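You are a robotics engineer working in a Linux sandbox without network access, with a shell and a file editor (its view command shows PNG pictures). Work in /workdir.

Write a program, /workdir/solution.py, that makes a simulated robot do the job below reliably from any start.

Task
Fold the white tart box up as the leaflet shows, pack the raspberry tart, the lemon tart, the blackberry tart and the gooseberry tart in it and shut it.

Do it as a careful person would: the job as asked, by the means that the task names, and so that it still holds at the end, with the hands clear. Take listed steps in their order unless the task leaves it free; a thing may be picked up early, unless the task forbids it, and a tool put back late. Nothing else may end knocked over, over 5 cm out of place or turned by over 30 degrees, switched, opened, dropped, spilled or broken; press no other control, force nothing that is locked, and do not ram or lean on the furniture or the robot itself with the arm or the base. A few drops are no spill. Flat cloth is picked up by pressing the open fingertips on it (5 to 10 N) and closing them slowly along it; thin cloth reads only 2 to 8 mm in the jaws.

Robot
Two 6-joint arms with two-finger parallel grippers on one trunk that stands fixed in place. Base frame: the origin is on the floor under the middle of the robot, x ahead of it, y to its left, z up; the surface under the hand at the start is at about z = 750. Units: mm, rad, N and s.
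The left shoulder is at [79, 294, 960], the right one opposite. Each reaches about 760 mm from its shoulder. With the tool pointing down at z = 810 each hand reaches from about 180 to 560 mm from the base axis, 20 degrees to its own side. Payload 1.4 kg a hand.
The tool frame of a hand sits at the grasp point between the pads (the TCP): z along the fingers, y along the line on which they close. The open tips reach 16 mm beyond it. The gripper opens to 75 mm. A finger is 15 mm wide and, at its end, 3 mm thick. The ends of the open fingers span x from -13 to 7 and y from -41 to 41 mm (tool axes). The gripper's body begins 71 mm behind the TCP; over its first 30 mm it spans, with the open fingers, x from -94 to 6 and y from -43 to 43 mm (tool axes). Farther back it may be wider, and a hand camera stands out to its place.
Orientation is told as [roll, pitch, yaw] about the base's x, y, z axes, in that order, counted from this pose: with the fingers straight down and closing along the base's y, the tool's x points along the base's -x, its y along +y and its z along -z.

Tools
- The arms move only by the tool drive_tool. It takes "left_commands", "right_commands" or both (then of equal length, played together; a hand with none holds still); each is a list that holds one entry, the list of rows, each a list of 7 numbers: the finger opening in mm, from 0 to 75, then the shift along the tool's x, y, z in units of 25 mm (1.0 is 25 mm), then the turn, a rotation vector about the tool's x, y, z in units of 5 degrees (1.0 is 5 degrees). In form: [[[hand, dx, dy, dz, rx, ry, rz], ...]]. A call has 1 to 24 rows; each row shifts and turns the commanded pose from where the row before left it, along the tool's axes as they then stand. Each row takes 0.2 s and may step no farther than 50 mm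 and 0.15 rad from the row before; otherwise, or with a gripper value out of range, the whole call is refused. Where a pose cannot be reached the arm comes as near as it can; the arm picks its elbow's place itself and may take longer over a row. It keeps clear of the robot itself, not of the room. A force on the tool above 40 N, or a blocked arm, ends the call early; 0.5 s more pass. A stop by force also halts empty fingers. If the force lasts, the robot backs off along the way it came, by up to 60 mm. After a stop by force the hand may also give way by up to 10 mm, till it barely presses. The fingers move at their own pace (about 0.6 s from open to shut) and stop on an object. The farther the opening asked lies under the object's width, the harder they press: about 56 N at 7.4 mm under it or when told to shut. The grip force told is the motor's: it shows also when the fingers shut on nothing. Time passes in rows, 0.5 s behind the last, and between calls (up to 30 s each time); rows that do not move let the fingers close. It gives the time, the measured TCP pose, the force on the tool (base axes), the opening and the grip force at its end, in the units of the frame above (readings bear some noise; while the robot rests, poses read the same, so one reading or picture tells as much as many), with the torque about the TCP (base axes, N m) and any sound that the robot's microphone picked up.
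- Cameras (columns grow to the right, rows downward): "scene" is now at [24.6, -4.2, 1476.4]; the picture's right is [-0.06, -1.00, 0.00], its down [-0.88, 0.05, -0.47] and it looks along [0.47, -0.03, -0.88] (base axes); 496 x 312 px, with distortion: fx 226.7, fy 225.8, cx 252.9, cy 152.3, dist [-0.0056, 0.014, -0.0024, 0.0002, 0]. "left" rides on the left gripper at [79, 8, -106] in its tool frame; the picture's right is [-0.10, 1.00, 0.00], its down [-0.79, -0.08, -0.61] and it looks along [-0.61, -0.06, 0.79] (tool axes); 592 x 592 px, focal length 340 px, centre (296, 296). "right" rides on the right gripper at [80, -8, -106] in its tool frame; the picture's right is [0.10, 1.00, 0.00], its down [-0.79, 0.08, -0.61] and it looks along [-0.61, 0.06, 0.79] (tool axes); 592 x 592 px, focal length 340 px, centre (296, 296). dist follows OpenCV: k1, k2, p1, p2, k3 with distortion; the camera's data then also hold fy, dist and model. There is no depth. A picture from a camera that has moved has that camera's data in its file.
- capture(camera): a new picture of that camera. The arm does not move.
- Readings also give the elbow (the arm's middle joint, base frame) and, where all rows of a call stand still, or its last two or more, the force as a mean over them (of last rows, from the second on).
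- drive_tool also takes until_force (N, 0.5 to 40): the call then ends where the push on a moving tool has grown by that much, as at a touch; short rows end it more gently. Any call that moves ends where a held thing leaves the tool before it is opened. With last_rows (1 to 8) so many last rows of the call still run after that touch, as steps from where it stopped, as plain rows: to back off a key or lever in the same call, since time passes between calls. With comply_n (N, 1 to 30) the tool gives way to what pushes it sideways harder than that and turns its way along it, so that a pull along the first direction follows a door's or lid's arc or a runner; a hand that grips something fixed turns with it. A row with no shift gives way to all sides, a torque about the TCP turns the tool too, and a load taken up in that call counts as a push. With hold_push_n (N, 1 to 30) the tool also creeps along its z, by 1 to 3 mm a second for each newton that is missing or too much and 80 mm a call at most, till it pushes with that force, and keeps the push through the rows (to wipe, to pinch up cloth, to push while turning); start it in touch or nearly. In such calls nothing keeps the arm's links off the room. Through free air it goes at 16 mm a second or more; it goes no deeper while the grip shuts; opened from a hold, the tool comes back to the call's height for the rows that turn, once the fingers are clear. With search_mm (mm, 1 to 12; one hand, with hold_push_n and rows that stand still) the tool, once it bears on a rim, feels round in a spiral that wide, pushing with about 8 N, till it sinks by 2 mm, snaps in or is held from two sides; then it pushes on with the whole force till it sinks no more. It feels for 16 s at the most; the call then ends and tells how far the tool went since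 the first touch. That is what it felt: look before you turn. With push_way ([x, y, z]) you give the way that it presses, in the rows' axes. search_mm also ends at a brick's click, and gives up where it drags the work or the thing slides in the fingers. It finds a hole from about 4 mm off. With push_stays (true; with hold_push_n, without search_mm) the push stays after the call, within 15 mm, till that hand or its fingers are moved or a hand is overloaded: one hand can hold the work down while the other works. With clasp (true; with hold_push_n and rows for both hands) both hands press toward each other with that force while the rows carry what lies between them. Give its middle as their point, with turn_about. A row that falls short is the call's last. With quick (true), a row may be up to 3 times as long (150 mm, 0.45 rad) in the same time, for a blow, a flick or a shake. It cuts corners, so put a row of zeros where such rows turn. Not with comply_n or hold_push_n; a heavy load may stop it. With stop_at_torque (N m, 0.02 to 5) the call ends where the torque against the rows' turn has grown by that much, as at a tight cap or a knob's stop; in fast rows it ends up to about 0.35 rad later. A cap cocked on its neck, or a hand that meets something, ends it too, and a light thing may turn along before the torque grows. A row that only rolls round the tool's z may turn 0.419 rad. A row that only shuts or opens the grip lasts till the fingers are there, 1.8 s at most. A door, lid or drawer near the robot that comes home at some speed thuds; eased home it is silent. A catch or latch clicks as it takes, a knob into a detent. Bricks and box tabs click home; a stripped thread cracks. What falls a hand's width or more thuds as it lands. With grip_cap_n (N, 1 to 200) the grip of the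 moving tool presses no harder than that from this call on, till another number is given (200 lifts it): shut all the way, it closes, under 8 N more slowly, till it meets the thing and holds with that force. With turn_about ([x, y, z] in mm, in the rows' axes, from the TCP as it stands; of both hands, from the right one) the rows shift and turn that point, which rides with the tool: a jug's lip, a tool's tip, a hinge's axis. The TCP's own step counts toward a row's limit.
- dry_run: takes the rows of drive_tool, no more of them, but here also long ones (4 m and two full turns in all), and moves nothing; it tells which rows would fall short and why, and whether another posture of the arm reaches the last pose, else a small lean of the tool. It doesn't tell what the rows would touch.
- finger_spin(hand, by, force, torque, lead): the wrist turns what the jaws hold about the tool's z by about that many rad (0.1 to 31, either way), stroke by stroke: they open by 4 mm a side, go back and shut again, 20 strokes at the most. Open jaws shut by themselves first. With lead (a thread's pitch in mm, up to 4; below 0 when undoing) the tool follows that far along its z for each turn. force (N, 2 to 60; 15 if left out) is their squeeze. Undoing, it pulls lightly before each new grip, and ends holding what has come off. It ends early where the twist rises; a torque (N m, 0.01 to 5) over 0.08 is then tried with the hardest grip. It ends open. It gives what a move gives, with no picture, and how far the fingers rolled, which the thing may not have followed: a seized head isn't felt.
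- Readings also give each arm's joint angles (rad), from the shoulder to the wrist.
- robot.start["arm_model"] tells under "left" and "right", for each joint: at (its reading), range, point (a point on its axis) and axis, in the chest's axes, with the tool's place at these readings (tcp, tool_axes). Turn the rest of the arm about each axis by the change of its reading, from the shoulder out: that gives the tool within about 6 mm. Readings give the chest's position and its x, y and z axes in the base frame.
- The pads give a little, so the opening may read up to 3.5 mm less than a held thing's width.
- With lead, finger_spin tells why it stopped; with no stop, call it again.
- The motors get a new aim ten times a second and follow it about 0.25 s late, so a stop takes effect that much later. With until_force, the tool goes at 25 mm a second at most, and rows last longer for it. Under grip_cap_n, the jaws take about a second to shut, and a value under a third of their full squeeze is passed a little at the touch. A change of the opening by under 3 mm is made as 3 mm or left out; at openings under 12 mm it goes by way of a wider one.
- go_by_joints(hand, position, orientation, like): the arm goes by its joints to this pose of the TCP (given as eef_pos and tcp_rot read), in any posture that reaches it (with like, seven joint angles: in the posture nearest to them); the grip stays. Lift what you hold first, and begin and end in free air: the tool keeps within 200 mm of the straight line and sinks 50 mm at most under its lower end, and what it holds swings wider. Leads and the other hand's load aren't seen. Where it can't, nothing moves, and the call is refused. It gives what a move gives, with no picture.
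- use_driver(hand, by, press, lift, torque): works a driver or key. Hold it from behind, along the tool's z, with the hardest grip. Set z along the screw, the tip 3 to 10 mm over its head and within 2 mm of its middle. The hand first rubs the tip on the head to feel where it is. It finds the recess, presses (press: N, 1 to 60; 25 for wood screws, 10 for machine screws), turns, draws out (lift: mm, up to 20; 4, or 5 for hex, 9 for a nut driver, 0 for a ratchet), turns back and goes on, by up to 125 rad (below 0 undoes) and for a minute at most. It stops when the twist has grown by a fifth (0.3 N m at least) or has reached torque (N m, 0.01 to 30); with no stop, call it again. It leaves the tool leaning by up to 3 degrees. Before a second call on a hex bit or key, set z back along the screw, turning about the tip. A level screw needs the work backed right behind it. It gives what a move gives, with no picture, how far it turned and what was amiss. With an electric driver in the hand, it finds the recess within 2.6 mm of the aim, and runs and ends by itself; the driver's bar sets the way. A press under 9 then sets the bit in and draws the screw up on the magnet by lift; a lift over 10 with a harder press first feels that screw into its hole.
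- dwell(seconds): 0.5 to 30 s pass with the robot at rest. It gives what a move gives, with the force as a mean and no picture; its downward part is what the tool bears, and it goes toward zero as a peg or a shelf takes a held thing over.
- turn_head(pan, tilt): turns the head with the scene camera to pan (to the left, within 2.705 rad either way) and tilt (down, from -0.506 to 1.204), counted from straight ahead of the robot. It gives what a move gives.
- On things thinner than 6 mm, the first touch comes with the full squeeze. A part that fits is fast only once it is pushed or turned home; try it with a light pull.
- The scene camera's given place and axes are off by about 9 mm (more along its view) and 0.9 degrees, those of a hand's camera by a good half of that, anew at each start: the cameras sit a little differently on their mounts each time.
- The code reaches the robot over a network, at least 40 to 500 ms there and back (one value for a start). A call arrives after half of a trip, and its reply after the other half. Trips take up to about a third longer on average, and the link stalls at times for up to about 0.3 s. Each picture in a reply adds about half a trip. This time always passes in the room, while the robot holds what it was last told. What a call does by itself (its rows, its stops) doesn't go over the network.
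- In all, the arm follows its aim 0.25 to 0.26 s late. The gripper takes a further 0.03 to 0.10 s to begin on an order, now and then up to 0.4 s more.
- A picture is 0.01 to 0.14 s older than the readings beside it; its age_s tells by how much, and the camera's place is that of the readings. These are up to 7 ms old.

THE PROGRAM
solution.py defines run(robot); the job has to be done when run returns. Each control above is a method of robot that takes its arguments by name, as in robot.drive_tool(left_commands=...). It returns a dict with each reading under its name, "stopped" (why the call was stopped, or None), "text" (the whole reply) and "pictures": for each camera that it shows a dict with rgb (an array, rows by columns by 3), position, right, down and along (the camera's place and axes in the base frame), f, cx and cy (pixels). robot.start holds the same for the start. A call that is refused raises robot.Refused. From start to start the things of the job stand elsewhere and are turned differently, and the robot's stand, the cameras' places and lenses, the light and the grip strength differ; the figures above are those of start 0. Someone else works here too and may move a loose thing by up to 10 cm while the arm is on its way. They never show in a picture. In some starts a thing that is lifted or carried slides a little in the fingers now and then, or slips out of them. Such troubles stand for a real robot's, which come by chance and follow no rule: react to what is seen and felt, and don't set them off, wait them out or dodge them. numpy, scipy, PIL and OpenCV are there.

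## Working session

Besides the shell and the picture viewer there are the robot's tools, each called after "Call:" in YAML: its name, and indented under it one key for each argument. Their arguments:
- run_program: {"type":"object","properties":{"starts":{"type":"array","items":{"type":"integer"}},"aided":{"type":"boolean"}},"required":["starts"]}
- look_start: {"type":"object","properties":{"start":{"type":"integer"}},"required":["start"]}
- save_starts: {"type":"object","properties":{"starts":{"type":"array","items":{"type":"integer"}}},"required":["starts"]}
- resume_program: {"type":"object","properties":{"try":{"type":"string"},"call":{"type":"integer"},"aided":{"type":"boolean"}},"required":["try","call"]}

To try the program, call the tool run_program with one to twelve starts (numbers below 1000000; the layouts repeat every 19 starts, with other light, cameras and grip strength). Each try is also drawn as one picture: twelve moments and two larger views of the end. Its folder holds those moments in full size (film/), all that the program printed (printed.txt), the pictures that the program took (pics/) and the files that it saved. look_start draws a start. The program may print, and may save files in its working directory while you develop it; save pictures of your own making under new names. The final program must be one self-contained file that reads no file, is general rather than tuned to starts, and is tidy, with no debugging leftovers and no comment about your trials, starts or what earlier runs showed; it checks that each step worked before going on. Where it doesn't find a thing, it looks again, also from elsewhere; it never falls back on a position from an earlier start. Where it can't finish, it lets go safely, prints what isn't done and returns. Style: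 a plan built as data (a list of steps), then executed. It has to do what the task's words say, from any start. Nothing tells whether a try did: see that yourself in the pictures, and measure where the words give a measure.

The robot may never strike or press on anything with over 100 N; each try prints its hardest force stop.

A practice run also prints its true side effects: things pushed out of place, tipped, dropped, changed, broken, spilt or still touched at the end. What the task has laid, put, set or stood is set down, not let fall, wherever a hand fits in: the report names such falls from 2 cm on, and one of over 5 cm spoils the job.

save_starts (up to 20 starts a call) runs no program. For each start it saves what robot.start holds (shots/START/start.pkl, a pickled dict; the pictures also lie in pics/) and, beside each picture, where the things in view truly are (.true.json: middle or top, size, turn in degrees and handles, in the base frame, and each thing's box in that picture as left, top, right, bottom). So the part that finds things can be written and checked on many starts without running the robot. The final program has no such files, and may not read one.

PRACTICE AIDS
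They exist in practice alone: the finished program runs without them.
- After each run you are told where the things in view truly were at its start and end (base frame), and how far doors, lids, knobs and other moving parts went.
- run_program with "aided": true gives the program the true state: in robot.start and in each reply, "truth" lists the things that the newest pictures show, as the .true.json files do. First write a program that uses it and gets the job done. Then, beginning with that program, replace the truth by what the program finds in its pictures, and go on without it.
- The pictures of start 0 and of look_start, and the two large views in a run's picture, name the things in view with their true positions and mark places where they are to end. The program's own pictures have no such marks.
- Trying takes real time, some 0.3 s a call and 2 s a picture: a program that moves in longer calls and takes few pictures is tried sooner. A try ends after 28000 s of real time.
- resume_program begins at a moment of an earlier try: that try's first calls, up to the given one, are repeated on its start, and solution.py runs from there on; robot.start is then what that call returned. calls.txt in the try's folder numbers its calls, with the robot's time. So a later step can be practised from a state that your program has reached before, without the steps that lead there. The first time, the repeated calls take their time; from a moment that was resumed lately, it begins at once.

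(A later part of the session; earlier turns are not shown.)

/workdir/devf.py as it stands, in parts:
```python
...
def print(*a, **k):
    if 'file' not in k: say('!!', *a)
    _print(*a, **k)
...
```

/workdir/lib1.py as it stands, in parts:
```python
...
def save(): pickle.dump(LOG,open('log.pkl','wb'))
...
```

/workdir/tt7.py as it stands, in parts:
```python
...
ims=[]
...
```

```bash
cd /workdir && for f in runs/1{28,29,30,31,32}*/log.txt; do awk -v f=$f '/^== .* pack/{p=1} /^== .* see that/{p=0} p' $f | grep -n -B3 -A6 "left the tool" | grep -v '^--' | cut -c1-120 | sed "s|^|${f:5:12} |" ; done | head -150
```

```text
128_start58/ 12- #476 r g[60,185,35] e[-3,2,-2] w75.0 G0 F[1,-1,2] B[380,-143,-2] BW32 FBe88 FFe90 FL65 FS90 FW90 FWg98 IW99 LID-2 NB
128_start58/ 13- #477 r g[60,185,11] e[-3,2,-2] w75.0 G0 F[-1,0,2] B[380,-143,-2] BW32 FBe88 FFe90 FL65 FS90 FW90 FWg98 IW99 LID-2 NB
128_start58/ 14- #478 r g[60,185,11] e[-3,1,-4] w66.4 G0 F[-6,-5,2] B[380,-143,-2] BW32 FBe88 FFe90 FL65 FS90 FW90 FWg98 IW99 LID-2 N
128_start58/ 15:!#479 stopped in row 10 (right hand): the held thing left the tool; the commanded pose is now the measured one
128_start58/ 16- #481 r g[60,185,11] e[0,0,-2] w42.8 G5 F[5,6,-2] B[380,-143,-2] BW32 FBe88 FFe90 FL65 FS90 FW90 FWg98 IW99 LID-2 NBe
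128_start58/ 17- #482 r g[60,185,45] e[-1,1,-2] w42.8 G5 F[0,1,-4] B[380,-143,-2] BW32 FBe88 FFe90 FL65 FS90 FW90 FWg98 IW99 LID-2 NB
128_start58/ 18- #483 r g[35,-36,78] e[-1,0,-1] w42.8 G5 F[5,3,-1] B[380,-143,-2] BW32 FBe88 FFe90 FL65 FS90 FW90 FWg98 IW99 LID-2 NB
128_start58/ 19-= #484 hand r15 share0.97 len396 moved[-2,-3,0] err[12,10,2] cam[0,0,0]
128_start58/ 20- #485 r g[35,-36,41] e[0,0,0] w42.8 G5 F[0,0,2] B[380,-143,-2] BW32 FBe88 FFe90 FL65 FS90 FW90 FWg98 IW99 LID-2 NBe88
128_start58/ 21- #486 r g[35,-36,19] e[-2,-1,0] w42.8 G5 F[0,0,2] B[380,-143,-2] BW32 FBe88 FFe90 FL65 FS90 FW90 FWg98 IW99 LID-2 NBe
128_start58/ 45- #508 l g[-34,-36,41] e[-3,4,-7] w46.2 G1 F[7,-11,-1] B[380,-143,-2] BW32 FBe88 FFe90 FL65 FS90 FW90 FWg98 IW99 LID-2
128_start58/ 46- #509 l g[-34,-36,41] e[3,-2,1] w46.2 G2 F[-6,9,0] B[380,-143,-2] BW32 FBe88 FFe90 FL65 FS90 FW90 FWg98 IW99 LID-2 NB
128_start58/ 47- #510 l g[-34,-36,19] e[1,0,0] w46.2 G2 F[1,-2,2] B[380,-143,-2] BW32 FBe88 FFe90 FL65 FS90 FW90 FWg98 IW99 LID-2 NBe
128_start58/ 48:!#511 stopped in row 5 (left hand): the held thing left the tool; the commanded pose is now the measured one
128_start58/ 49- #513 l g[-34,-36,11] e[2,-2,-1] w43.5 G1 F[6,-10,1] B[380,-142,-2] BW32 FBe88 FFe90 FL65 FS90 FW90 FWg98 IW99 LID-2 
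128_start58/ 50- #514 l g[-34,-36,11] e[2,-2,-1] w62.4 G0 F[5,-8,-1] B[379,-143,-2] BW32 FBe88 FFe90 FL65 FS90 FW90 FWg98 IW99 LID-2 
128_start58/ 51- #515 l g[-34,-36,93] e[-2,3,-6] w62.4 G0 F[-1,0,0] B[379,-143,-2] BW32 FBe88 FFe90 FL65 FS90 FW90 FWg98 IW99 LID-2 N
128_start58/ 52-* spot_tarts r[37,-29]/[36,-34,12] l[-26,-45]/[-26,-49,12] 
128_start58/ 53-== 17 pack the blackberry tart #516 t1498 B[379,-143,-2] BW32 FBe88 FFe90 FL65 FS90 FW90 FWg98 IW99 LID-2 NBe88 NFe90
128_start58/ 54- #518 l g[-164,537,180] e[-1,-1,0] w75.0 G0 F[3,0,0] B[379,-143,-2] BW32 FBe88 FFe90 FL65 FS90 FW90 FWg98 IW99 LID-2 
128_start58/ 64- #527 r g[-13,218,35] e[0,1,1] w74.8 G0 F[0,0,3] B[379,-143,-2] BW32 FBe88 FFe90 FL65 FS90 FW90 FWg98 IW99 LID-2 NBe8
128_start58/ 65- #528 r g[-13,218,11] e[0,1,2] w74.8 G0 F[1,0,2] B[379,-143,-2] BW32 FBe88 FFe90 FL65 FS90 FW90 FWg98 IW99 LID-2 NBe8
128_start58/ 66- #529 r g[-13,218,11] e[1,3,0] w68.9 G0 F[-7,-7,1] B[379,-143,-2] BW32 FBe88 FFe90 FL65 FS90 FW90 FWg98 IW99 LID-2 NB
128_start58/ 67:!#530 stopped in row 12 (right hand): the held thing left the tool; the commanded pose is now the measured one
128_start58/ 68- #532 r g[-13,218,11] e[-1,-1,-1] w42.8 G1 F[-1,0,-2] B[379,-143,-2] BW32 FBe88 FFe90 FL65 FS90 FW90 FWg98 IW99 LID-2
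128_start58/ 69-!! pack the blackberry tart: the blackberry tart is not in the jaws
128_start58/ 70- #533 r g[-13,217,10] e[0,0,0] w59.8 G0 F[-3,-4,0] B[379,-143,-2] BW32 FBe88 FFe90 FL65 FS90 FW90 FWg98 IW99 LID-2 NB
128_start58/ 71- #534 r g[-11,210,79] e[-1,-1,-2] w59.8 G0 F[0,0,-3] B[379,-143,-2] BW32 FBe88 FFe90 FL65 FS90 FW90 FWg98 IW99 LID-2 
128_start58/ 72- #535 r g[-165,-268,180] e[0,-1,0] w75.0 G0 F[3,-1,2] B[379,-143,-2] BW32 FBe88 FFe90 FL65 FS90 FW90 FWg98 IW99 LID-2
128_start58/ 73-= #536 scene r140 share0.89 len1808 moved[-1,-1,0] err[13,12,3] cam[0,0,0]
128_start58/ 104- #564 l g[13,238,35] e[-1,0,-1] w75.0 G0 F[-1,0,2] B[379,-143,-2] BW32 FBe88 FFe90 FL65 FS90 FW90 FWg98 IW99 LID-2 N
128_start58/ 105- #565 l g[13,238,11] e[-1,0,-1] w75.0 G0 F[0,1,2] B[379,-143,-2] BW32 FBe88 FFe90 FL65 FS90 FW90 FWg98 IW99 LID-2 NB
128_start58/ 106- #566 l g[13,238,11] e[-2,0,-3] w69.1 G0 F[2,-2,-1] B[379,-143,-2] BW32 FBe88 FFe90 FL65 FS90 FW90 FWg98 IW99 LID-2 
128_start58/ 107:!#567 stopped in row 4 (left hand): the held thing left the tool; the commanded pose is now the measured one
128_start58/ 108- #569 l g[13,238,11] e[0,0,0] w41.6 G2 F[-1,0,-2] B[379,-143,-2] BW32 FBe88 FFe90 FL65 FS90 FW90 FWg98 IW99 LID-2 NB
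128_start58/ 109- #570 l g[13,238,45] e[0,0,-1] w41.6 G2 F[1,0,-5] B[379,-143,-2] BW32 FBe88 FFe90 FL65 FS90 FW90 FWg98 IW99 LID-2 NB
128_start58/ 110- #571 l g[34,34,78] e[0,2,1] w41.6 G2 F[-8,9,-2] B[379,-143,-2] BW32 FBe88 FFe90 FL65 FS90 FW90 FWg98 IW99 LID-2 NBe
128_start58/ 111-= #572 hand r15 share0.98 len160 moved[-6,2,0] err[7,15,2] cam[1,0,1]
128_start58/ 112- #573 l g[34,34,41] e[-1,1,0] w41.6 G2 F[-1,1,2] B[379,-143,-2] BW32 FBe88 FFe90 FL65 FS90 FW90 FWg98 IW99 LID-2 NBe
128_start58/ 113- #574 l g[34,34,19] e[-1,1,-1] w41.6 G2 F[-1,2,2] B[379,-143,-2] BW32 FBe88 FFe90 FL65 FS90 FW90 FWg98 IW99 LID-2 NB
128_start61/ 37- #463 l g[14,462,35] e[-1,0,0] w74.9 G0 F[0,-1,3] B[415,-114,-12] BW31 FBe88 FFe90 FL65 FS90 FW90 FWg100 IW99 LID-2 N
128_start61/ 38- #464 l g[14,462,11] e[0,0,-1] w74.9 G0 F[0,0,2] B[415,-114,-12] BW31 FBe88 FFe90 FL65 FS90 FW90 FWg100 IW99 LID-2 NB
128_start61/ 39- #465 l g[14,462,11] e[0,0,-1] w65.9 G0 F[-2,-1,2] B[415,-114,-12] BW31 FBe88 FFe90 FL65 FS90 FW90 FWg100 IW99 LID-2 
128_start61/ 40:!#466 stopped in row 13 (left hand): the held thing left the tool; the commanded pose is now the measured one
128_start61/ 41- #468 l g[14,462,11] e[1,0,-1] w42.1 G6 F[5,2,-1] B[415,-114,-12] BW31 FBe88 FFe90 FL65 FS90 FW90 FWg100 IW99 LID-2 N
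128_start61/ 42- #469 l g[14,462,45] e[-1,0,-2] w42.1 G6 F[2,1,-3] B[415,-114,-12] BW31 FBe88 FFe90 FL65 FS90 FW90 FWg100 IW99 LID-2 
128_start61/ 43- #471 l g[-34,-36,78] e[0,0,1] w42.1 G6 F[-2,3,-1] B[415,-114,-12] BW31 FBe88 FFe90 FL65 FS90 FW90 FWg100 IW99 LID-2 
128_start61/ 44-= #472 hand r15 share1.00 len596 moved[-1,-4,1] err[-12,-4,0] cam[0,0,3]
128_start61/ 45- #473 l g[-34,-36,41] e[0,0,0] w42.1 G5 F[-1,0,2] B[415,-114,-12] BW31 FBe88 FFe90 FL65 FS90 FW90 FWg100 IW99 LID-2 N
128_start61/ 46- #474 l g[-34,-36,19] e[-1,1,1] w42.1 G6 F[0,1,3] B[415,-114,-12] BW31 FBe88 FFe90 FL65 FS90 FW90 FWg100 IW99 LID-2 N
128_start61/ 63- #488 l g[-60,365,35] e[-1,0,0] w74.9 G0 F[0,1,2] B[415,-114,-12] BW31 FBe88 FFe90 FL65 FS90 FW90 FWg100 IW99 LID-2 N
128_start61/ 64- #489 l g[-60,365,11] e[0,0,0] w74.9 G0 F[-1,-1,2] B[415,-114,-12] BW31 FBe88 FFe90 FL65 FS90 FW90 FWg100 IW99 LID-2 
128_start61/ 65- #490 l g[-60,365,11] e[0,0,-1] w67.9 G0 F[-2,-1,1] B[415,-114,-12] BW31 FBe88 FFe90 FL65 FS90 FW90 FWg100 IW99 LID-2
128_start61/ 66:!#491 stopped in row 10 (left hand): the held thing left the tool; the commanded pose is now the measured one
128_start61/ 67- #493 l g[-60,365,11] e[1,0,0] w42.1 G5 F[-1,0,-1] B[415,-114,-12] BW31 FBe88 FFe90 FL65 FS90 FW90 FWg100 IW99 LID-2 
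128_start61/ 68- #494 l g[-60,365,45] e[1,0,-1] w42.1 G6 F[0,0,-4] B[415,-114,-12] BW31 FBe88 FFe90 FL65 FS90 FW90 FWg100 IW99 LID-2 
128_start61/ 69- #496 l g[34,32,78] e[0,0,1] w42.1 G6 F[-9,7,-2] B[415,-114,-12] BW31 FBe88 FFe90 FL65 FS90 FW90 FWg100 IW99 LID-2 NB
128_start61/ 70-= #497 hand r15 share0.98 len176 moved[-3,4,0] err[-16,5,0] cam[0,0,0]
128_start61/ 71- #498 l g[34,32,41] e[0,1,1] w42.1 G6 F[0,0,2] B[415,-114,-12] BW31 FBe88 FFe90 FL65 FS90 FW90 FWg100 IW99 LID-2 NBe8
128_start61/ 72- #499 l g[34,32,19] e[-2,1,1] w42.1 G6 F[-1,1,2] B[415,-114,-12] BW31 FBe88 FFe90 FL65 FS90 FW90 FWg100 IW99 LID-2 NB
128_start62/ 12- #431 l g[110,205,35] e[-1,0,1] w75.0 G0 F[-4,1,2] B[418,-103,-2] BW26 FBe88 FFe90 FL68 FS90 FW90 FWg99 IW99 NBe87 NF
128_start62/ 13- #432 l g[110,205,11] e[-1,0,1] w75.0 G0 F[0,0,3] B[418,-103,-2] BW26 FBe88 FFe90 FL68 FS90 FW90 FWg99 IW99 NBe87 NFe
128_start62/ 14- #433 l g[110,205,11] e[-1,0,1] w69.0 G0 F[-3,0,2] B[418,-103,-2] BW26 FBe88 FFe90 FL68 FS90 FW90 FWg99 IW99 NBe87 NF
128_start62/ 15:!#434 stopped in row 10 (left hand): the held thing left the tool; the commanded pose is now the measured one
128_start62/ 16- #436 l g[110,205,11] e[0,-1,1] w42.5 G5 F[-3,1,2] B[418,-103,-2] BW26 FBe88 FFe90 FL68 FS90 FW90 FWg99 IW99 NBe87 NF
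128_start62/ 17- #437 l g[110,205,45] e[0,0,-3] w42.5 G5 F[1,0,-3] B[418,-103,-2] BW26 FBe88 FFe90 FL68 FS90 FW90 FWg99 IW99 NBe87 NF
128_start62/ 18- #438 l g[35,-38,78] e[-1,0,0] w42.5 G5 F[-9,9,-1] B[418,-103,-2] BW26 FBe88 FFe90 FL68 FS90 FW90 FWg99 IW99 NBe87 NF
128_start62/ 19-= #439 hand r15 share0.92 len192 moved[-6,-8,1] err[-20,-17,0] cam[1,1,3]
128_start62/ 20- #440 l g[35,-38,41] e[-1,2,-1] w42.5 G5 F[1,-1,2] B[418,-103,-2] BW26 FBe88 FFe90 FL68 FS90 FW90 FWg99 IW99 NBe87 NF
128_start62/ 21- #441 l g[35,-38,19] e[-2,2,0] w42.5 G5 F[-1,0,3] B[418,-103,-2] BW26 FBe88 FFe90 FL68 FS90 FW90 FWg99 IW99 NBe87 NFe
128_start62/ 38- #456 l g[140,287,35] e[0,1,0] w74.5 G0 F[-5,0,2] B[418,-103,-2] BW26 FBe88 FFe90 FL68 FS90 FW90 FWg99 IW99 NBe87 NFe
128_start62/ 39- #457 l g[140,287,11] e[1,0,0] w74.5 G0 F[-1,-1,2] B[418,-103,-2] BW26 FBe88 FFe90 FL68 FS90 FW90 FWg99 IW99 NBe87 NF
128_start62/ 40- #458 l g[140,287,11] e[1,0,-1] w68.8 G0 F[-3,0,1] B[418,-103,-2] BW26 FBe88 FFe90 FL68 FS90 FW90 FWg99 IW99 NBe87 NF
128_start62/ 41:!#459 stopped in row 10 (left hand): the held thing left the tool; the commanded pose is now the measured one
128_start62/ 42- #461 l g[140,287,11] e[-1,0,0] w42.0 G6 F[-5,1,-1] B[418,-103,-2] BW26 FBe88 FFe90 FL68 FS90 FW90 FWg99 IW99 NBe87 N
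128_start62/ 43- #462 l g[140,287,45] e[-1,0,-3] w42.0 G6 F[1,-1,-3] B[418,-103,-2] BW26 FBe88 FFe90 FL68 FS90 FW90 FWg99 IW99 NBe87 
128_start62/ 44- #464 l g[-34,-36,78] e[1,0,1] w42.0 G6 F[-7,9,-1] B[418,-103,-2] BW26 FBe88 FFe90 FL68 FS90 FW90 FWg99 IW99 NBe87 NF
128_start62/ 45-= #465 hand r15 share1.00 len676 moved[-6,-8,0] err[-19,-18,-1] cam[1,1,2]
128_start62/ 46- #466 l g[-34,-36,41] e[-1,2,0] w42.0 G6 F[0,-1,2] B[418,-103,-2] BW26 FBe88 FFe90 FL68 FS90 FW90 FWg99 IW99 NBe87 NF
128_start62/ 47- #467 l g[-34,-36,19] e[-1,2,0] w42.0 G6 F[0,0,2] B[418,-103,-2] BW26 FBe88 FFe90 FL68 FS90 FW90 FWg99 IW99 NBe87 NFe
128_start73/ 45- #447 l g[62,246,12] e[-1,-1,0] w67.7 G0 F[1,0,1] B[368,-107,6] BW32 FBe87 FFe90 FL67 FS91 FW90 FWg99 IW99 LID-2 NBe8
128_start73/ 46- #448 l g[62,246,12] e[-1,-1,0] w45.7 G3 F[0,0,2] B[368,-107,6] BW32 FBe87 FFe90 FL67 FS91 FW90 FWg99 IW99 LID-2 NBe8
128_start73/ 47- #449 l g[62,246,46] e[-1,0,0] w45.7 G3 F[1,0,-4] B[368,-107,6] BW32 FBe87 FFe90 FL67 FS91 FW90 FWg99 IW99 LID-2 NBe8
128_start73/ 48:!#450 stopped in row 24 (left hand): the held thing left the tool; the commanded pose is now the measured one
128_start73/ 49- #451 l g[-36,-39,81] e[0,0,0] w41.8 G2 F[0,0,0] B[368,-107,6] BW32 FBe87 FFe90 FL67 FS91 FW90 FWg99 IW99 LID-2 NBe87
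128_start73/ 50- #452 dwell B[368,-107,6] BW32 FBe87 FFe90 FL67 FS91 FW90 FWg99 IW99 LID-2 NBe87 NFe90 NS91 NW98 WT80
128_start73/ 51:!! pack the lemon tart: stopped in row 24 (left hand): the held thing left the tool; the commanded pose is now the me
128_start73/ 52- #453 l g[-38,-37,79] e[0,-1,0] w59.9 G0 F[0,0,2] B[368,-107,6] BW32 FBe87 FFe90 FL67 FS91 FW90 FWg99 IW99 LID-2 NBe8
128_start73/ 53- #453 l g[-38,-37,79] e[0,-1,0] w59.9 G0 F[0,0,2] B[368,-107,6] BW32 FBe87 FFe90 FL67 FS91 FW90 FWg99 IW99 LID-2 NBe8
128_start73/ 54- #454 l g[-74,517,180] e[0,1,-1] w74.9 G0 F[4,-1,1] B[368,-107,6] BW32 FBe87 FFe90 FL67 FS91 FW90 FWg99 IW99 LID-2 NB
128_start73/ 55-= #455 scene r140 share0.87 len1636 moved[-1,-1,2] err[-4,1,3] cam[0,0,1]
128_start73/ 56- #456 r g[-89,-153,191] e[-2,0,-1] w75.1 G0 F[0,-1,0] B[368,-107,6] BW32 FBe87 FFe90 FL67 FS91 FW90 FWg99 IW99 LID-2 
128_start73/ 57-= #457 hand r20 share0.99 len1380 moved[2,3,-2] err[-2,4,1] cam[0,0,2]
129_start58/ 11- #439 r g[15,214,35] e[0,0,1] w74.5 G0 F[0,0,2] B[382,-162,-14] BW41 FBe88 FFe90 FL58 FS91 FW90 FWg98 IW99 LID26 NBe8
129_start58/ 12- #440 r g[15,214,11] e[0,0,1] w74.5 G0 F[0,0,2] B[382,-162,-14] BW41 FBe88 FFe90 FL58 FS91 FW90 FWg98 IW99 LID26 NBe8
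129_start58/ 13- #441 r g[15,214,11] e[1,-1,0] w67.6 G0 F[-6,-7,1] B[382,-162,-14] BW41 FBe88 FFe90 FL58 FS91 FW90 FWg98 IW99 LID26 N
129_start58/ 14:!#442 stopped in row 7 (right hand): the held thing left the tool; the commanded pose is now the measured one
129_start58/ 15- #444 r g[15,214,11] e[1,0,1] w46.2 G2 F[-2,-3,0] B[382,-162,-14] BW41 FBe88 FFe90 FL58 FS91 FW90 FWg98 IW99 LID26 NB
129_start58/ 16- #445 r g[15,214,45] e[0,0,-2] w46.2 G2 F[1,0,-4] B[382,-162,-14] BW41 FBe88 FFe90 FL58 FS91 FW90 FWg98 IW99 LID26 NB
129_start58/ 17- #446 r g[35,-36,78] e[-1,-1,-1] w46.2 G2 F[4,4,1] B[382,-162,-14] BW41 FBe88 FFe90 FL58 FS91 FW90 FWg98 IW99 LID26 N
129_start58/ 18-= #447 hand r15 share0.79 len336 moved[-2,-2,1] err[11,9,3] cam[0,0,-3] FL=68/58
129_start58/ 19:!#448 stopped in row 3 (right hand): the held thing left the tool; the commanded pose is now the measured one
129_start58/ 20- #449 r g[34,-36,68] e[0,0,0] w46.2 G2 F[-1,-1,-1] B[382,-162,-14] BW41 FBe88 FFe90 FL58 FS91 FW90 FWg98 IW99 LID26 N
129_start58/ 21- #450 dwell B[382,-162,-14] BW41 FBe88 FFe90 FL58 FS91 FW90 FWg98 IW99 LID26 NBe88 NFe90 NS92 NW98 WT80
129_start58/ 22- #451 r g[19,216,45] e[-1,2,2] w46.2 G1 F[-5,-8,0] B[382,-162,-14] BW41 FBe88 FFe90 FL58 FS91 FW90 FWg98 IW99 LID26 N
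129_start58/ 23- #452 r g[19,216,41] e[-2,-1,-1] w46.2 G2 F[-5,-7,0] B[382,-162,-14] BW41 FBe88 FFe90 FL58 FS91 FW90 FWg98 IW99 LID26
129_start58/ 24- #453 r g[19,216,19] e[-2,-2,1] w46.2 G2 F[0,0,1] B[382,-162,-14] BW41 FBe88 FFe90 FL58 FS91 FW90 FWg98 IW99 LID26 NB
129_start58/ 25:!#454 stopped in row 2 (right hand): the held thing left the tool; the commanded pose is now the measured one
129_start58/ 26- #456 r g[19,216,11] e[-1,0,1] w46.2 G2 F[0,-1,3] B[382,-162,-14] BW41 FBe88 FFe90 FL58 FS91 FW90 FWg98 IW99 LID26 NB
129_start58/ 27- #457 r g[19,216,11] e[-1,-1,0] w62.2 G0 F[-4,-4,2] B[382,-162,-14] BW41 FBe88 FFe90 FL58 FS91 FW90 FWg98 IW99 LID26 
129_start58/ 28- #458 r g[19,216,93] e[-2,1,-2] w62.2 G0 F[0,0,-3] B[382,-162,-14] BW41 FBe88 FFe90 FL58 FS91 FW90 FWg98 IW99 LID26 N
129_start58/ 29:!! pack the raspberry tart: stopped in row 3 (right hand): the held thing left the tool; the commanded pose is now th
129_start58/ 30- #459 r g[17,217,91] e[-1,1,0] w75.0 G0 F[-4,-6,-1] B[382,-162,-14] BW41 FBe88 FFe90 FL58 FS91 FW90 FWg98 IW99 LID26 
129_start58/ 31- #460 r g[7,206,158] e[0,0,-4] w75.0 G0 F[1,0,-3] B[382,-162,-14] BW41 FBe88 FFe90 FL58 FS91 FW90 FWg98 IW99 LID26 NB
129_start58/ 32-! travel share right 0.61
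129_start58/ 33- #462 r g[-112,-274,180] e[-3,2,1] w75.0 G0 F[0,1,2] B[382,-162,-14] BW41 FBe88 FFe90 FL58 FS91 FW90 FWg98 IW99 LID26
129_start58/ 34-= #463 scene r140 share0.83 len1760 moved[2,5,-1] err[13,14,2] cam[0,0,0] LID=17/26 FL=68/58
129_start58/ 35- #465 r g[-80,-46,242] e[-1,0,0] w75.0 G0 F[-3,-3,-3] B[382,-162,-14] BW41 FBe88 FFe90 FL58 FS91 FW90 FWg98 IW99 LID2
129_start58/ 47- #476 r g[13,209,35] e[-1,0,1] w75.0 G0 F[0,-1,2] B[382,-162,-14] BW41 FBe88 FFe90 FL58 FS91 FW90 FWg98 IW99 LID26 NB
129_start58/ 48- #477 r g[13,209,11] e[-1,0,0] w75.0 G0 F[0,-1,2] B[382,-162,-14] BW41 FBe88 FFe90 FL58 FS91 FW90 FWg98 IW99 LID26 NB
129_start58/ 49- #478 r g[13,209,11] e[-1,-1,-1] w68.0 G4 F[0,1,1] B[382,-162,-14] BW41 FBe88 FFe90 FL58 FS91 FW90 FWg98 IW99 LID26 N
129_start58/ 50:!#479 stopped in row 7 (right hand): the held thing left the tool; the commanded pose is now the measured one
129_start58/ 51- #481 r g[13,209,11] e[-1,-1,0] w46.2 G2 F[-3,-4,0] B[382,-162,-14] BW41 FBe88 FFe90 FL58 FS91 FW90 FWg98 IW99 LID26 
129_start58/ 52- #482 r g[13,209,45] e[0,0,-4] w46.2 G2 F[0,1,-4] B[382,-162,-14] BW41 FBe88 FFe90 FL58 FS91 FW90 FWg98 IW99 LID26 NB
129_start58/ 53- #483 r g[35,-36,78] e[-1,0,-2] w46.2 G2 F[4,3,-1] B[382,-162,-14] BW41 FBe88 FFe90 FL58 FS91 FW90 FWg98 IW99 LID26 N
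129_start58/ 54-= #484 hand r15 share0.83 len348 moved[-1,-6,1] err[11,10,3] cam[0,1,-2] FL=68/58
129_start58/ 55- #485 r g[35,-36,41] e[-1,-1,0] w46.2 G2 F[0,1,2] B[382,-162,-14] BW41 FBe88 FFe90 FL58 FS91 FW90 FWg98 IW99 LID26 NB
129_start58/ 56- #486 r g[35,-36,19] e[-2,-1,0] w46.2 G2 F[0,-1,2] B[382,-162,-14] BW41 FBe88 FFe90 FL58 FS91 FW90 FWg98 IW99 LID26 N
129_start58/ 97- #525 r g[-72,232,36] e[-1,0,1] w75.0 G0 F[1,-1,3] B[382,-162,-14] BW41 FBe88 FFe90 FL58 FS91 FW90 FWg98 IW99 LID26 N
129_start58/ 98- #526 r g[-72,232,12] e[0,1,2] w75.0 G0 F[-1,-1,2] B[382,-162,-14] BW41 FBe88 FFe90 FL58 FS91 FW90 FWg98 IW99 LID26 N
129_start58/ 99- #527 r g[-72,232,12] e[0,1,1] w65.9 G0 F[1,1,2] B[382,-162,-14] BW41 FBe88 FFe90 FL58 FS91 FW90 FWg98 IW99 LID26 NBe
129_start58/ 100:!#528 stopped in row 8 (right hand): the held thing left the tool; the commanded pose is now the measured one
129_start58/ 101- #530 r g[-72,232,12] e[0,-2,0] w46.4 G1 F[-4,-6,0] B[382,-162,-14] BW41 FBe88 FFe90 FL58 FS91 FW90 FWg98 IW99 LID26
129_start58/ 102- #531 r g[-72,232,46] e[0,-1,-1] w46.4 G2 F[0,0,-3] B[382,-162,-14] BW41 FBe88 FFe90 FL58 FS91 FW90 FWg98 IW99 LID26
129_start58/ 103- #532 r g[31,33,78] e[1,0,-2] w46.4 G1 F[0,1,-1] B[382,-162,-14] BW41 FBe88 FFe90 FL58 FS91 FW90 FWg98 IW99 LID26 NB
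129_start58/ 104-= #533 hand r15 share0.86 len196 moved[-1,-3,0] err[13,12,2] cam[0,0,1] FL=68/58
129_start58/ 105- #534 r g[31,34,42] e[0,-1,-1] w46.4 G2 F[0,0,2] B[382,-162,-14] BW41 FBe88 FFe90 FL58 FS91 FW90 FWg98 IW99 LID26 NB
129_start58/ 106- #535 r g[31,34,20] e[0,-1,0] w46.4 G2 F[0,0,3] B[382,-162,-14] BW41 FBe88 FFe90 FL58 FS91 FW90 FWg98 IW99 LID26 NBe
129_start62/ 27- #486 l g[41,214,36] e[0,1,0] w75.0 G0 F[-2,0,2] B[434,-99,-14] BW31 FBe88 FFe90 FL66 FS90 FW90 FWg90 IW99 LID10 NBe8
129_start62/ 28- #487 l g[41,214,12] e[0,0,1] w75.0 G0 F[0,-1,3] B[434,-99,-14] BW31 FBe88 FFe90 FL66 FS90 FW90 FWg90 IW99 LID10 NBe8
129_start62/ 29- #488 l g[41,214,12] e[0,-1,-1] w69.0 G0 F[-6,0,2] B[434,-99,-14] BW31 FBe88 FFe90 FL66 FS90 FW90 FWg90 IW99 LID10 NB
129_start62/ 30:!#489 stopped in row 8 (left hand): the held thing left the tool; the commanded pose is now the measured one
129_start62/ 31- #491 l g[41,214,12] e[1,0,0] w46.2 G2 F[6,1,0] B[434,-99,-14] BW31 FBe88 FFe90 FL66 FS90 FW90 FWg90 IW99 LID10 NBe88
129_start62/ 32- #492 l g[41,214,46] e[-1,0,-1] w46.2 G2 F[1,0,-4] B[434,-99,-14] BW31 FBe88 FFe90 FL66 FS90 FW90 FWg90 IW99 LID10 NB
129_start62/ 33- #493 l g[36,-38,79] e[0,0,1] w46.2 G2 F[-9,6,0] B[434,-99,-14] BW31 FBe88 FFe90 FL66 FS90 FW90 FWg90 IW99 LID10 NBe8
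129_start62/ 34-= #494 hand r15 share1.00 len160 moved[-11,3,1] err[-21,-7,-1] cam[1,0,2] BW=17/31
129_start62/ 35- #495 l g[36,-38,42] e[0,1,-1] w46.2 G2 F[0,1,2] B[434,-99,-14] BW31 FBe88 FFe90 FL66 FS90 FW90 FWg90 IW99 LID10 NBe8
129_start62/ 36- #496 l g[36,-38,20] e[-2,1,-1] w46.2 G2 F[1,0,2] B[434,-99,-14] BW31 FBe88 FFe90 FL66 FS90 FW90 FWg90 IW99 LID10 NBe
129_start62/ 77- #532 r g[-33,227,35] e[-1,-2,0] w75.0 G0 F[0,2,1] B[434,-99,-14] BW31 FBe88 FFe90 FL66 FS90 FW90 FWg90 IW99 LID10 NB
129_start62/ 78- #533 r g[-33,227,11] e[0,0,2] w75.0 G0 F[0,0,2] B[434,-99,-14] BW31 FBe88 FFe90 FL66 FS90 FW90 FWg90 IW99 LID10 NBe8
```

```bash
cd /workdir && for d in runs/133_* runs/134_*; do python3 - $d <<'E'
import sys
d=sys.argv[1]
L=[l.split() for l in open(d+'/calls.txt')]
L=[(int(l[0]),float(l[1]),l[3]) for l in L if l[0].isdigit()]
out=[]
for i in range(4,len(L)-3):
    if [x[2] for x in L[i:i+3]]==['dwell']*3 and L[i-1][2]!='dwell':
        out.append(f"#{L[i][0]}:"+','.join(('J' if L[j][2]=='go_by_joints' else '')+f"{L[j][1]-L[j-1][1]:.1f}" for j in range(i-3 if 'go_by_joints' in [x[2] for x in L[i-3:i]] else i-1,i)))
print(d[5:],' '.join(out))
E
done
```

```text
133_start1002 #420:3.2,J0.9,2.8 #445:4.8 #472:3.3,J1.0,2.4 #497:4.8
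133_start1007 #383:8.7 #388:1.5,2.0,J1.2 #411:5.3 #437:5.0 #466:3.2,J1.3,3.2 #492:5.1
133_start1008 #506:2.9,J0.7,2.2 #529:2.9,J1.3,2.6 #556:2.4,J0.8,2.6 #584:2.8,J0.8,2.6 #609:4.4
133_start1010 #432:2.3,J0.8,2.6 #461:3.0,J0.8,2.6 #490:2.4,J0.8,2.8 #518:2.7,J0.8,2.4
133_start1012 #526:5.1 #552:4.6 #581:2.9,J0.9,2.6 #606:4.9
133_start1014 #444:4.8 #488:3.0,J0.8,2.4 #515:3.0,J0.8,2.3 #540:5.1
133_start1016 #415:4.6 #421:1.5,3.2,J0.8 #443:4.6 #473:4.6 #499:4.6 #524:4.5
133_start1018 #446:4.7 #486:4.9 #513:4.7 #537:4.9
133_start1020 #453:5.0 #482:2.4,J0.7,2.6 #511:2.3,J0.8,2.6 #538:4.6
133_start1022 #436:5.0 #463:3.6,J1.2,2.6 #487:5.0 #514:5.1
133_start1023 #493:4.4 #526:3.0,J1.3,1.7 #553:4.5 #578:4.5
133_start1025 #527:3.2,J0.8,2.4 #554:2.9,J0.8,2.2 #581:2.3,J1.4,2.6 #606:4.8
134_start1009 #412:3.2,J0.8,2.2 #438:4.5 #466:4.7 #493:2.8,J1.0,2.0
134_start1011 #411:4.8 #437:4.7 #465:2.6,J0.9,2.2 #494:2.3,J0.8,2.7
134_start1013 #413:1.1,J0.8,1.9 #442:4.8 #469:2.7,J0.8,2.6 #496:3.1,J0.7,2.7
134_start1015 #449:4.8 #455:1.8,4.0,J1.0 #479:2.5,J1.4,3.0 #511:5.9 #537:4.8 #563:4.8 #589:5.0
134_start1017 #429:2.4,J1.0,2.8 #455:4.8 #482:4.7 #526:2.6,J1.0,2.6
134_start1019 #392:4.7 #425:3.6,J0.8,1.5 #455:4.7 #461:1.6,5.2,J0.8 #492:2.5,J0.9,2.7 #520:2.9,J0.9,2.1
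134_start1024 #449:3.4,J1.0,2.6 #476:4.9 #503:4.9 #532:2.7,J0.9,2.8
134_start2014 #417:5.0 #422:1.3,1.3,J1.0 #453:3.7,J1.0,2.6 #479:4.8 #507:2.6,J0.9,3.1 #533:4.8
134_start2021 #426:3.1,J0.8,2.2 #452:5.0 #478:4.6 #505:2.7,J0.8,2.2
134_start2027 #538:4.5 #567:2.4,J0.9,2.7 #593:4.5 #619:4.7
134_start2033 #413:2.5,J1.4,2.5 #441:3.4,J0.9,2.4 #469:3.0,J1.5,2.3 #475:1.7,2.4,J1.1 #505:2.5,J1.3,2.9 #533:2.6,J1.0,2.5
134_start2043 #453:4.9 #479:5.1 #506:4.9 #533:4.7
```

```bash
cd /workdir && cat > mp.py <<'E'
import sys,glob,os
from PIL import Image,ImageDraw
W=int(sys.argv[1]); C=int(sys.argv[2]); ims=[]
for a in sys.argv[3:]:
    r,ns=a.split(':')
    for n in ns.split(','):
        p=glob.glob(f"runs/{r.replace('/','_start')}/pics/{int(n):03d}_*.png")[0]
        im=Image.open(p).convert('RGB'); im=im.resize((W,W*im.size[1]//im.size[0]),Image.LANCZOS)
        ImageDraw.Draw(im).text((4,4),f'{r} {os.path.basename(p)}',fill=(0,0,255)); ims.append(im)
M=Image.new('RGB',(C*W,-(-len(ims)//C)*W))
for i,im in enumerate(ims): M.paste(im,(i%C*W,i//C*W))
M.save(os.environ.get('O','v/a.png'))
E
python3 mp.py 592 3 134/2021:548,550,563,569,571,574; O=v/b.png python3 mp.py 400 4 134/1019:471,473,486,492,503,505,530,532,536,539,541,554,560,582,588,590
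```

```text
(no output)
```

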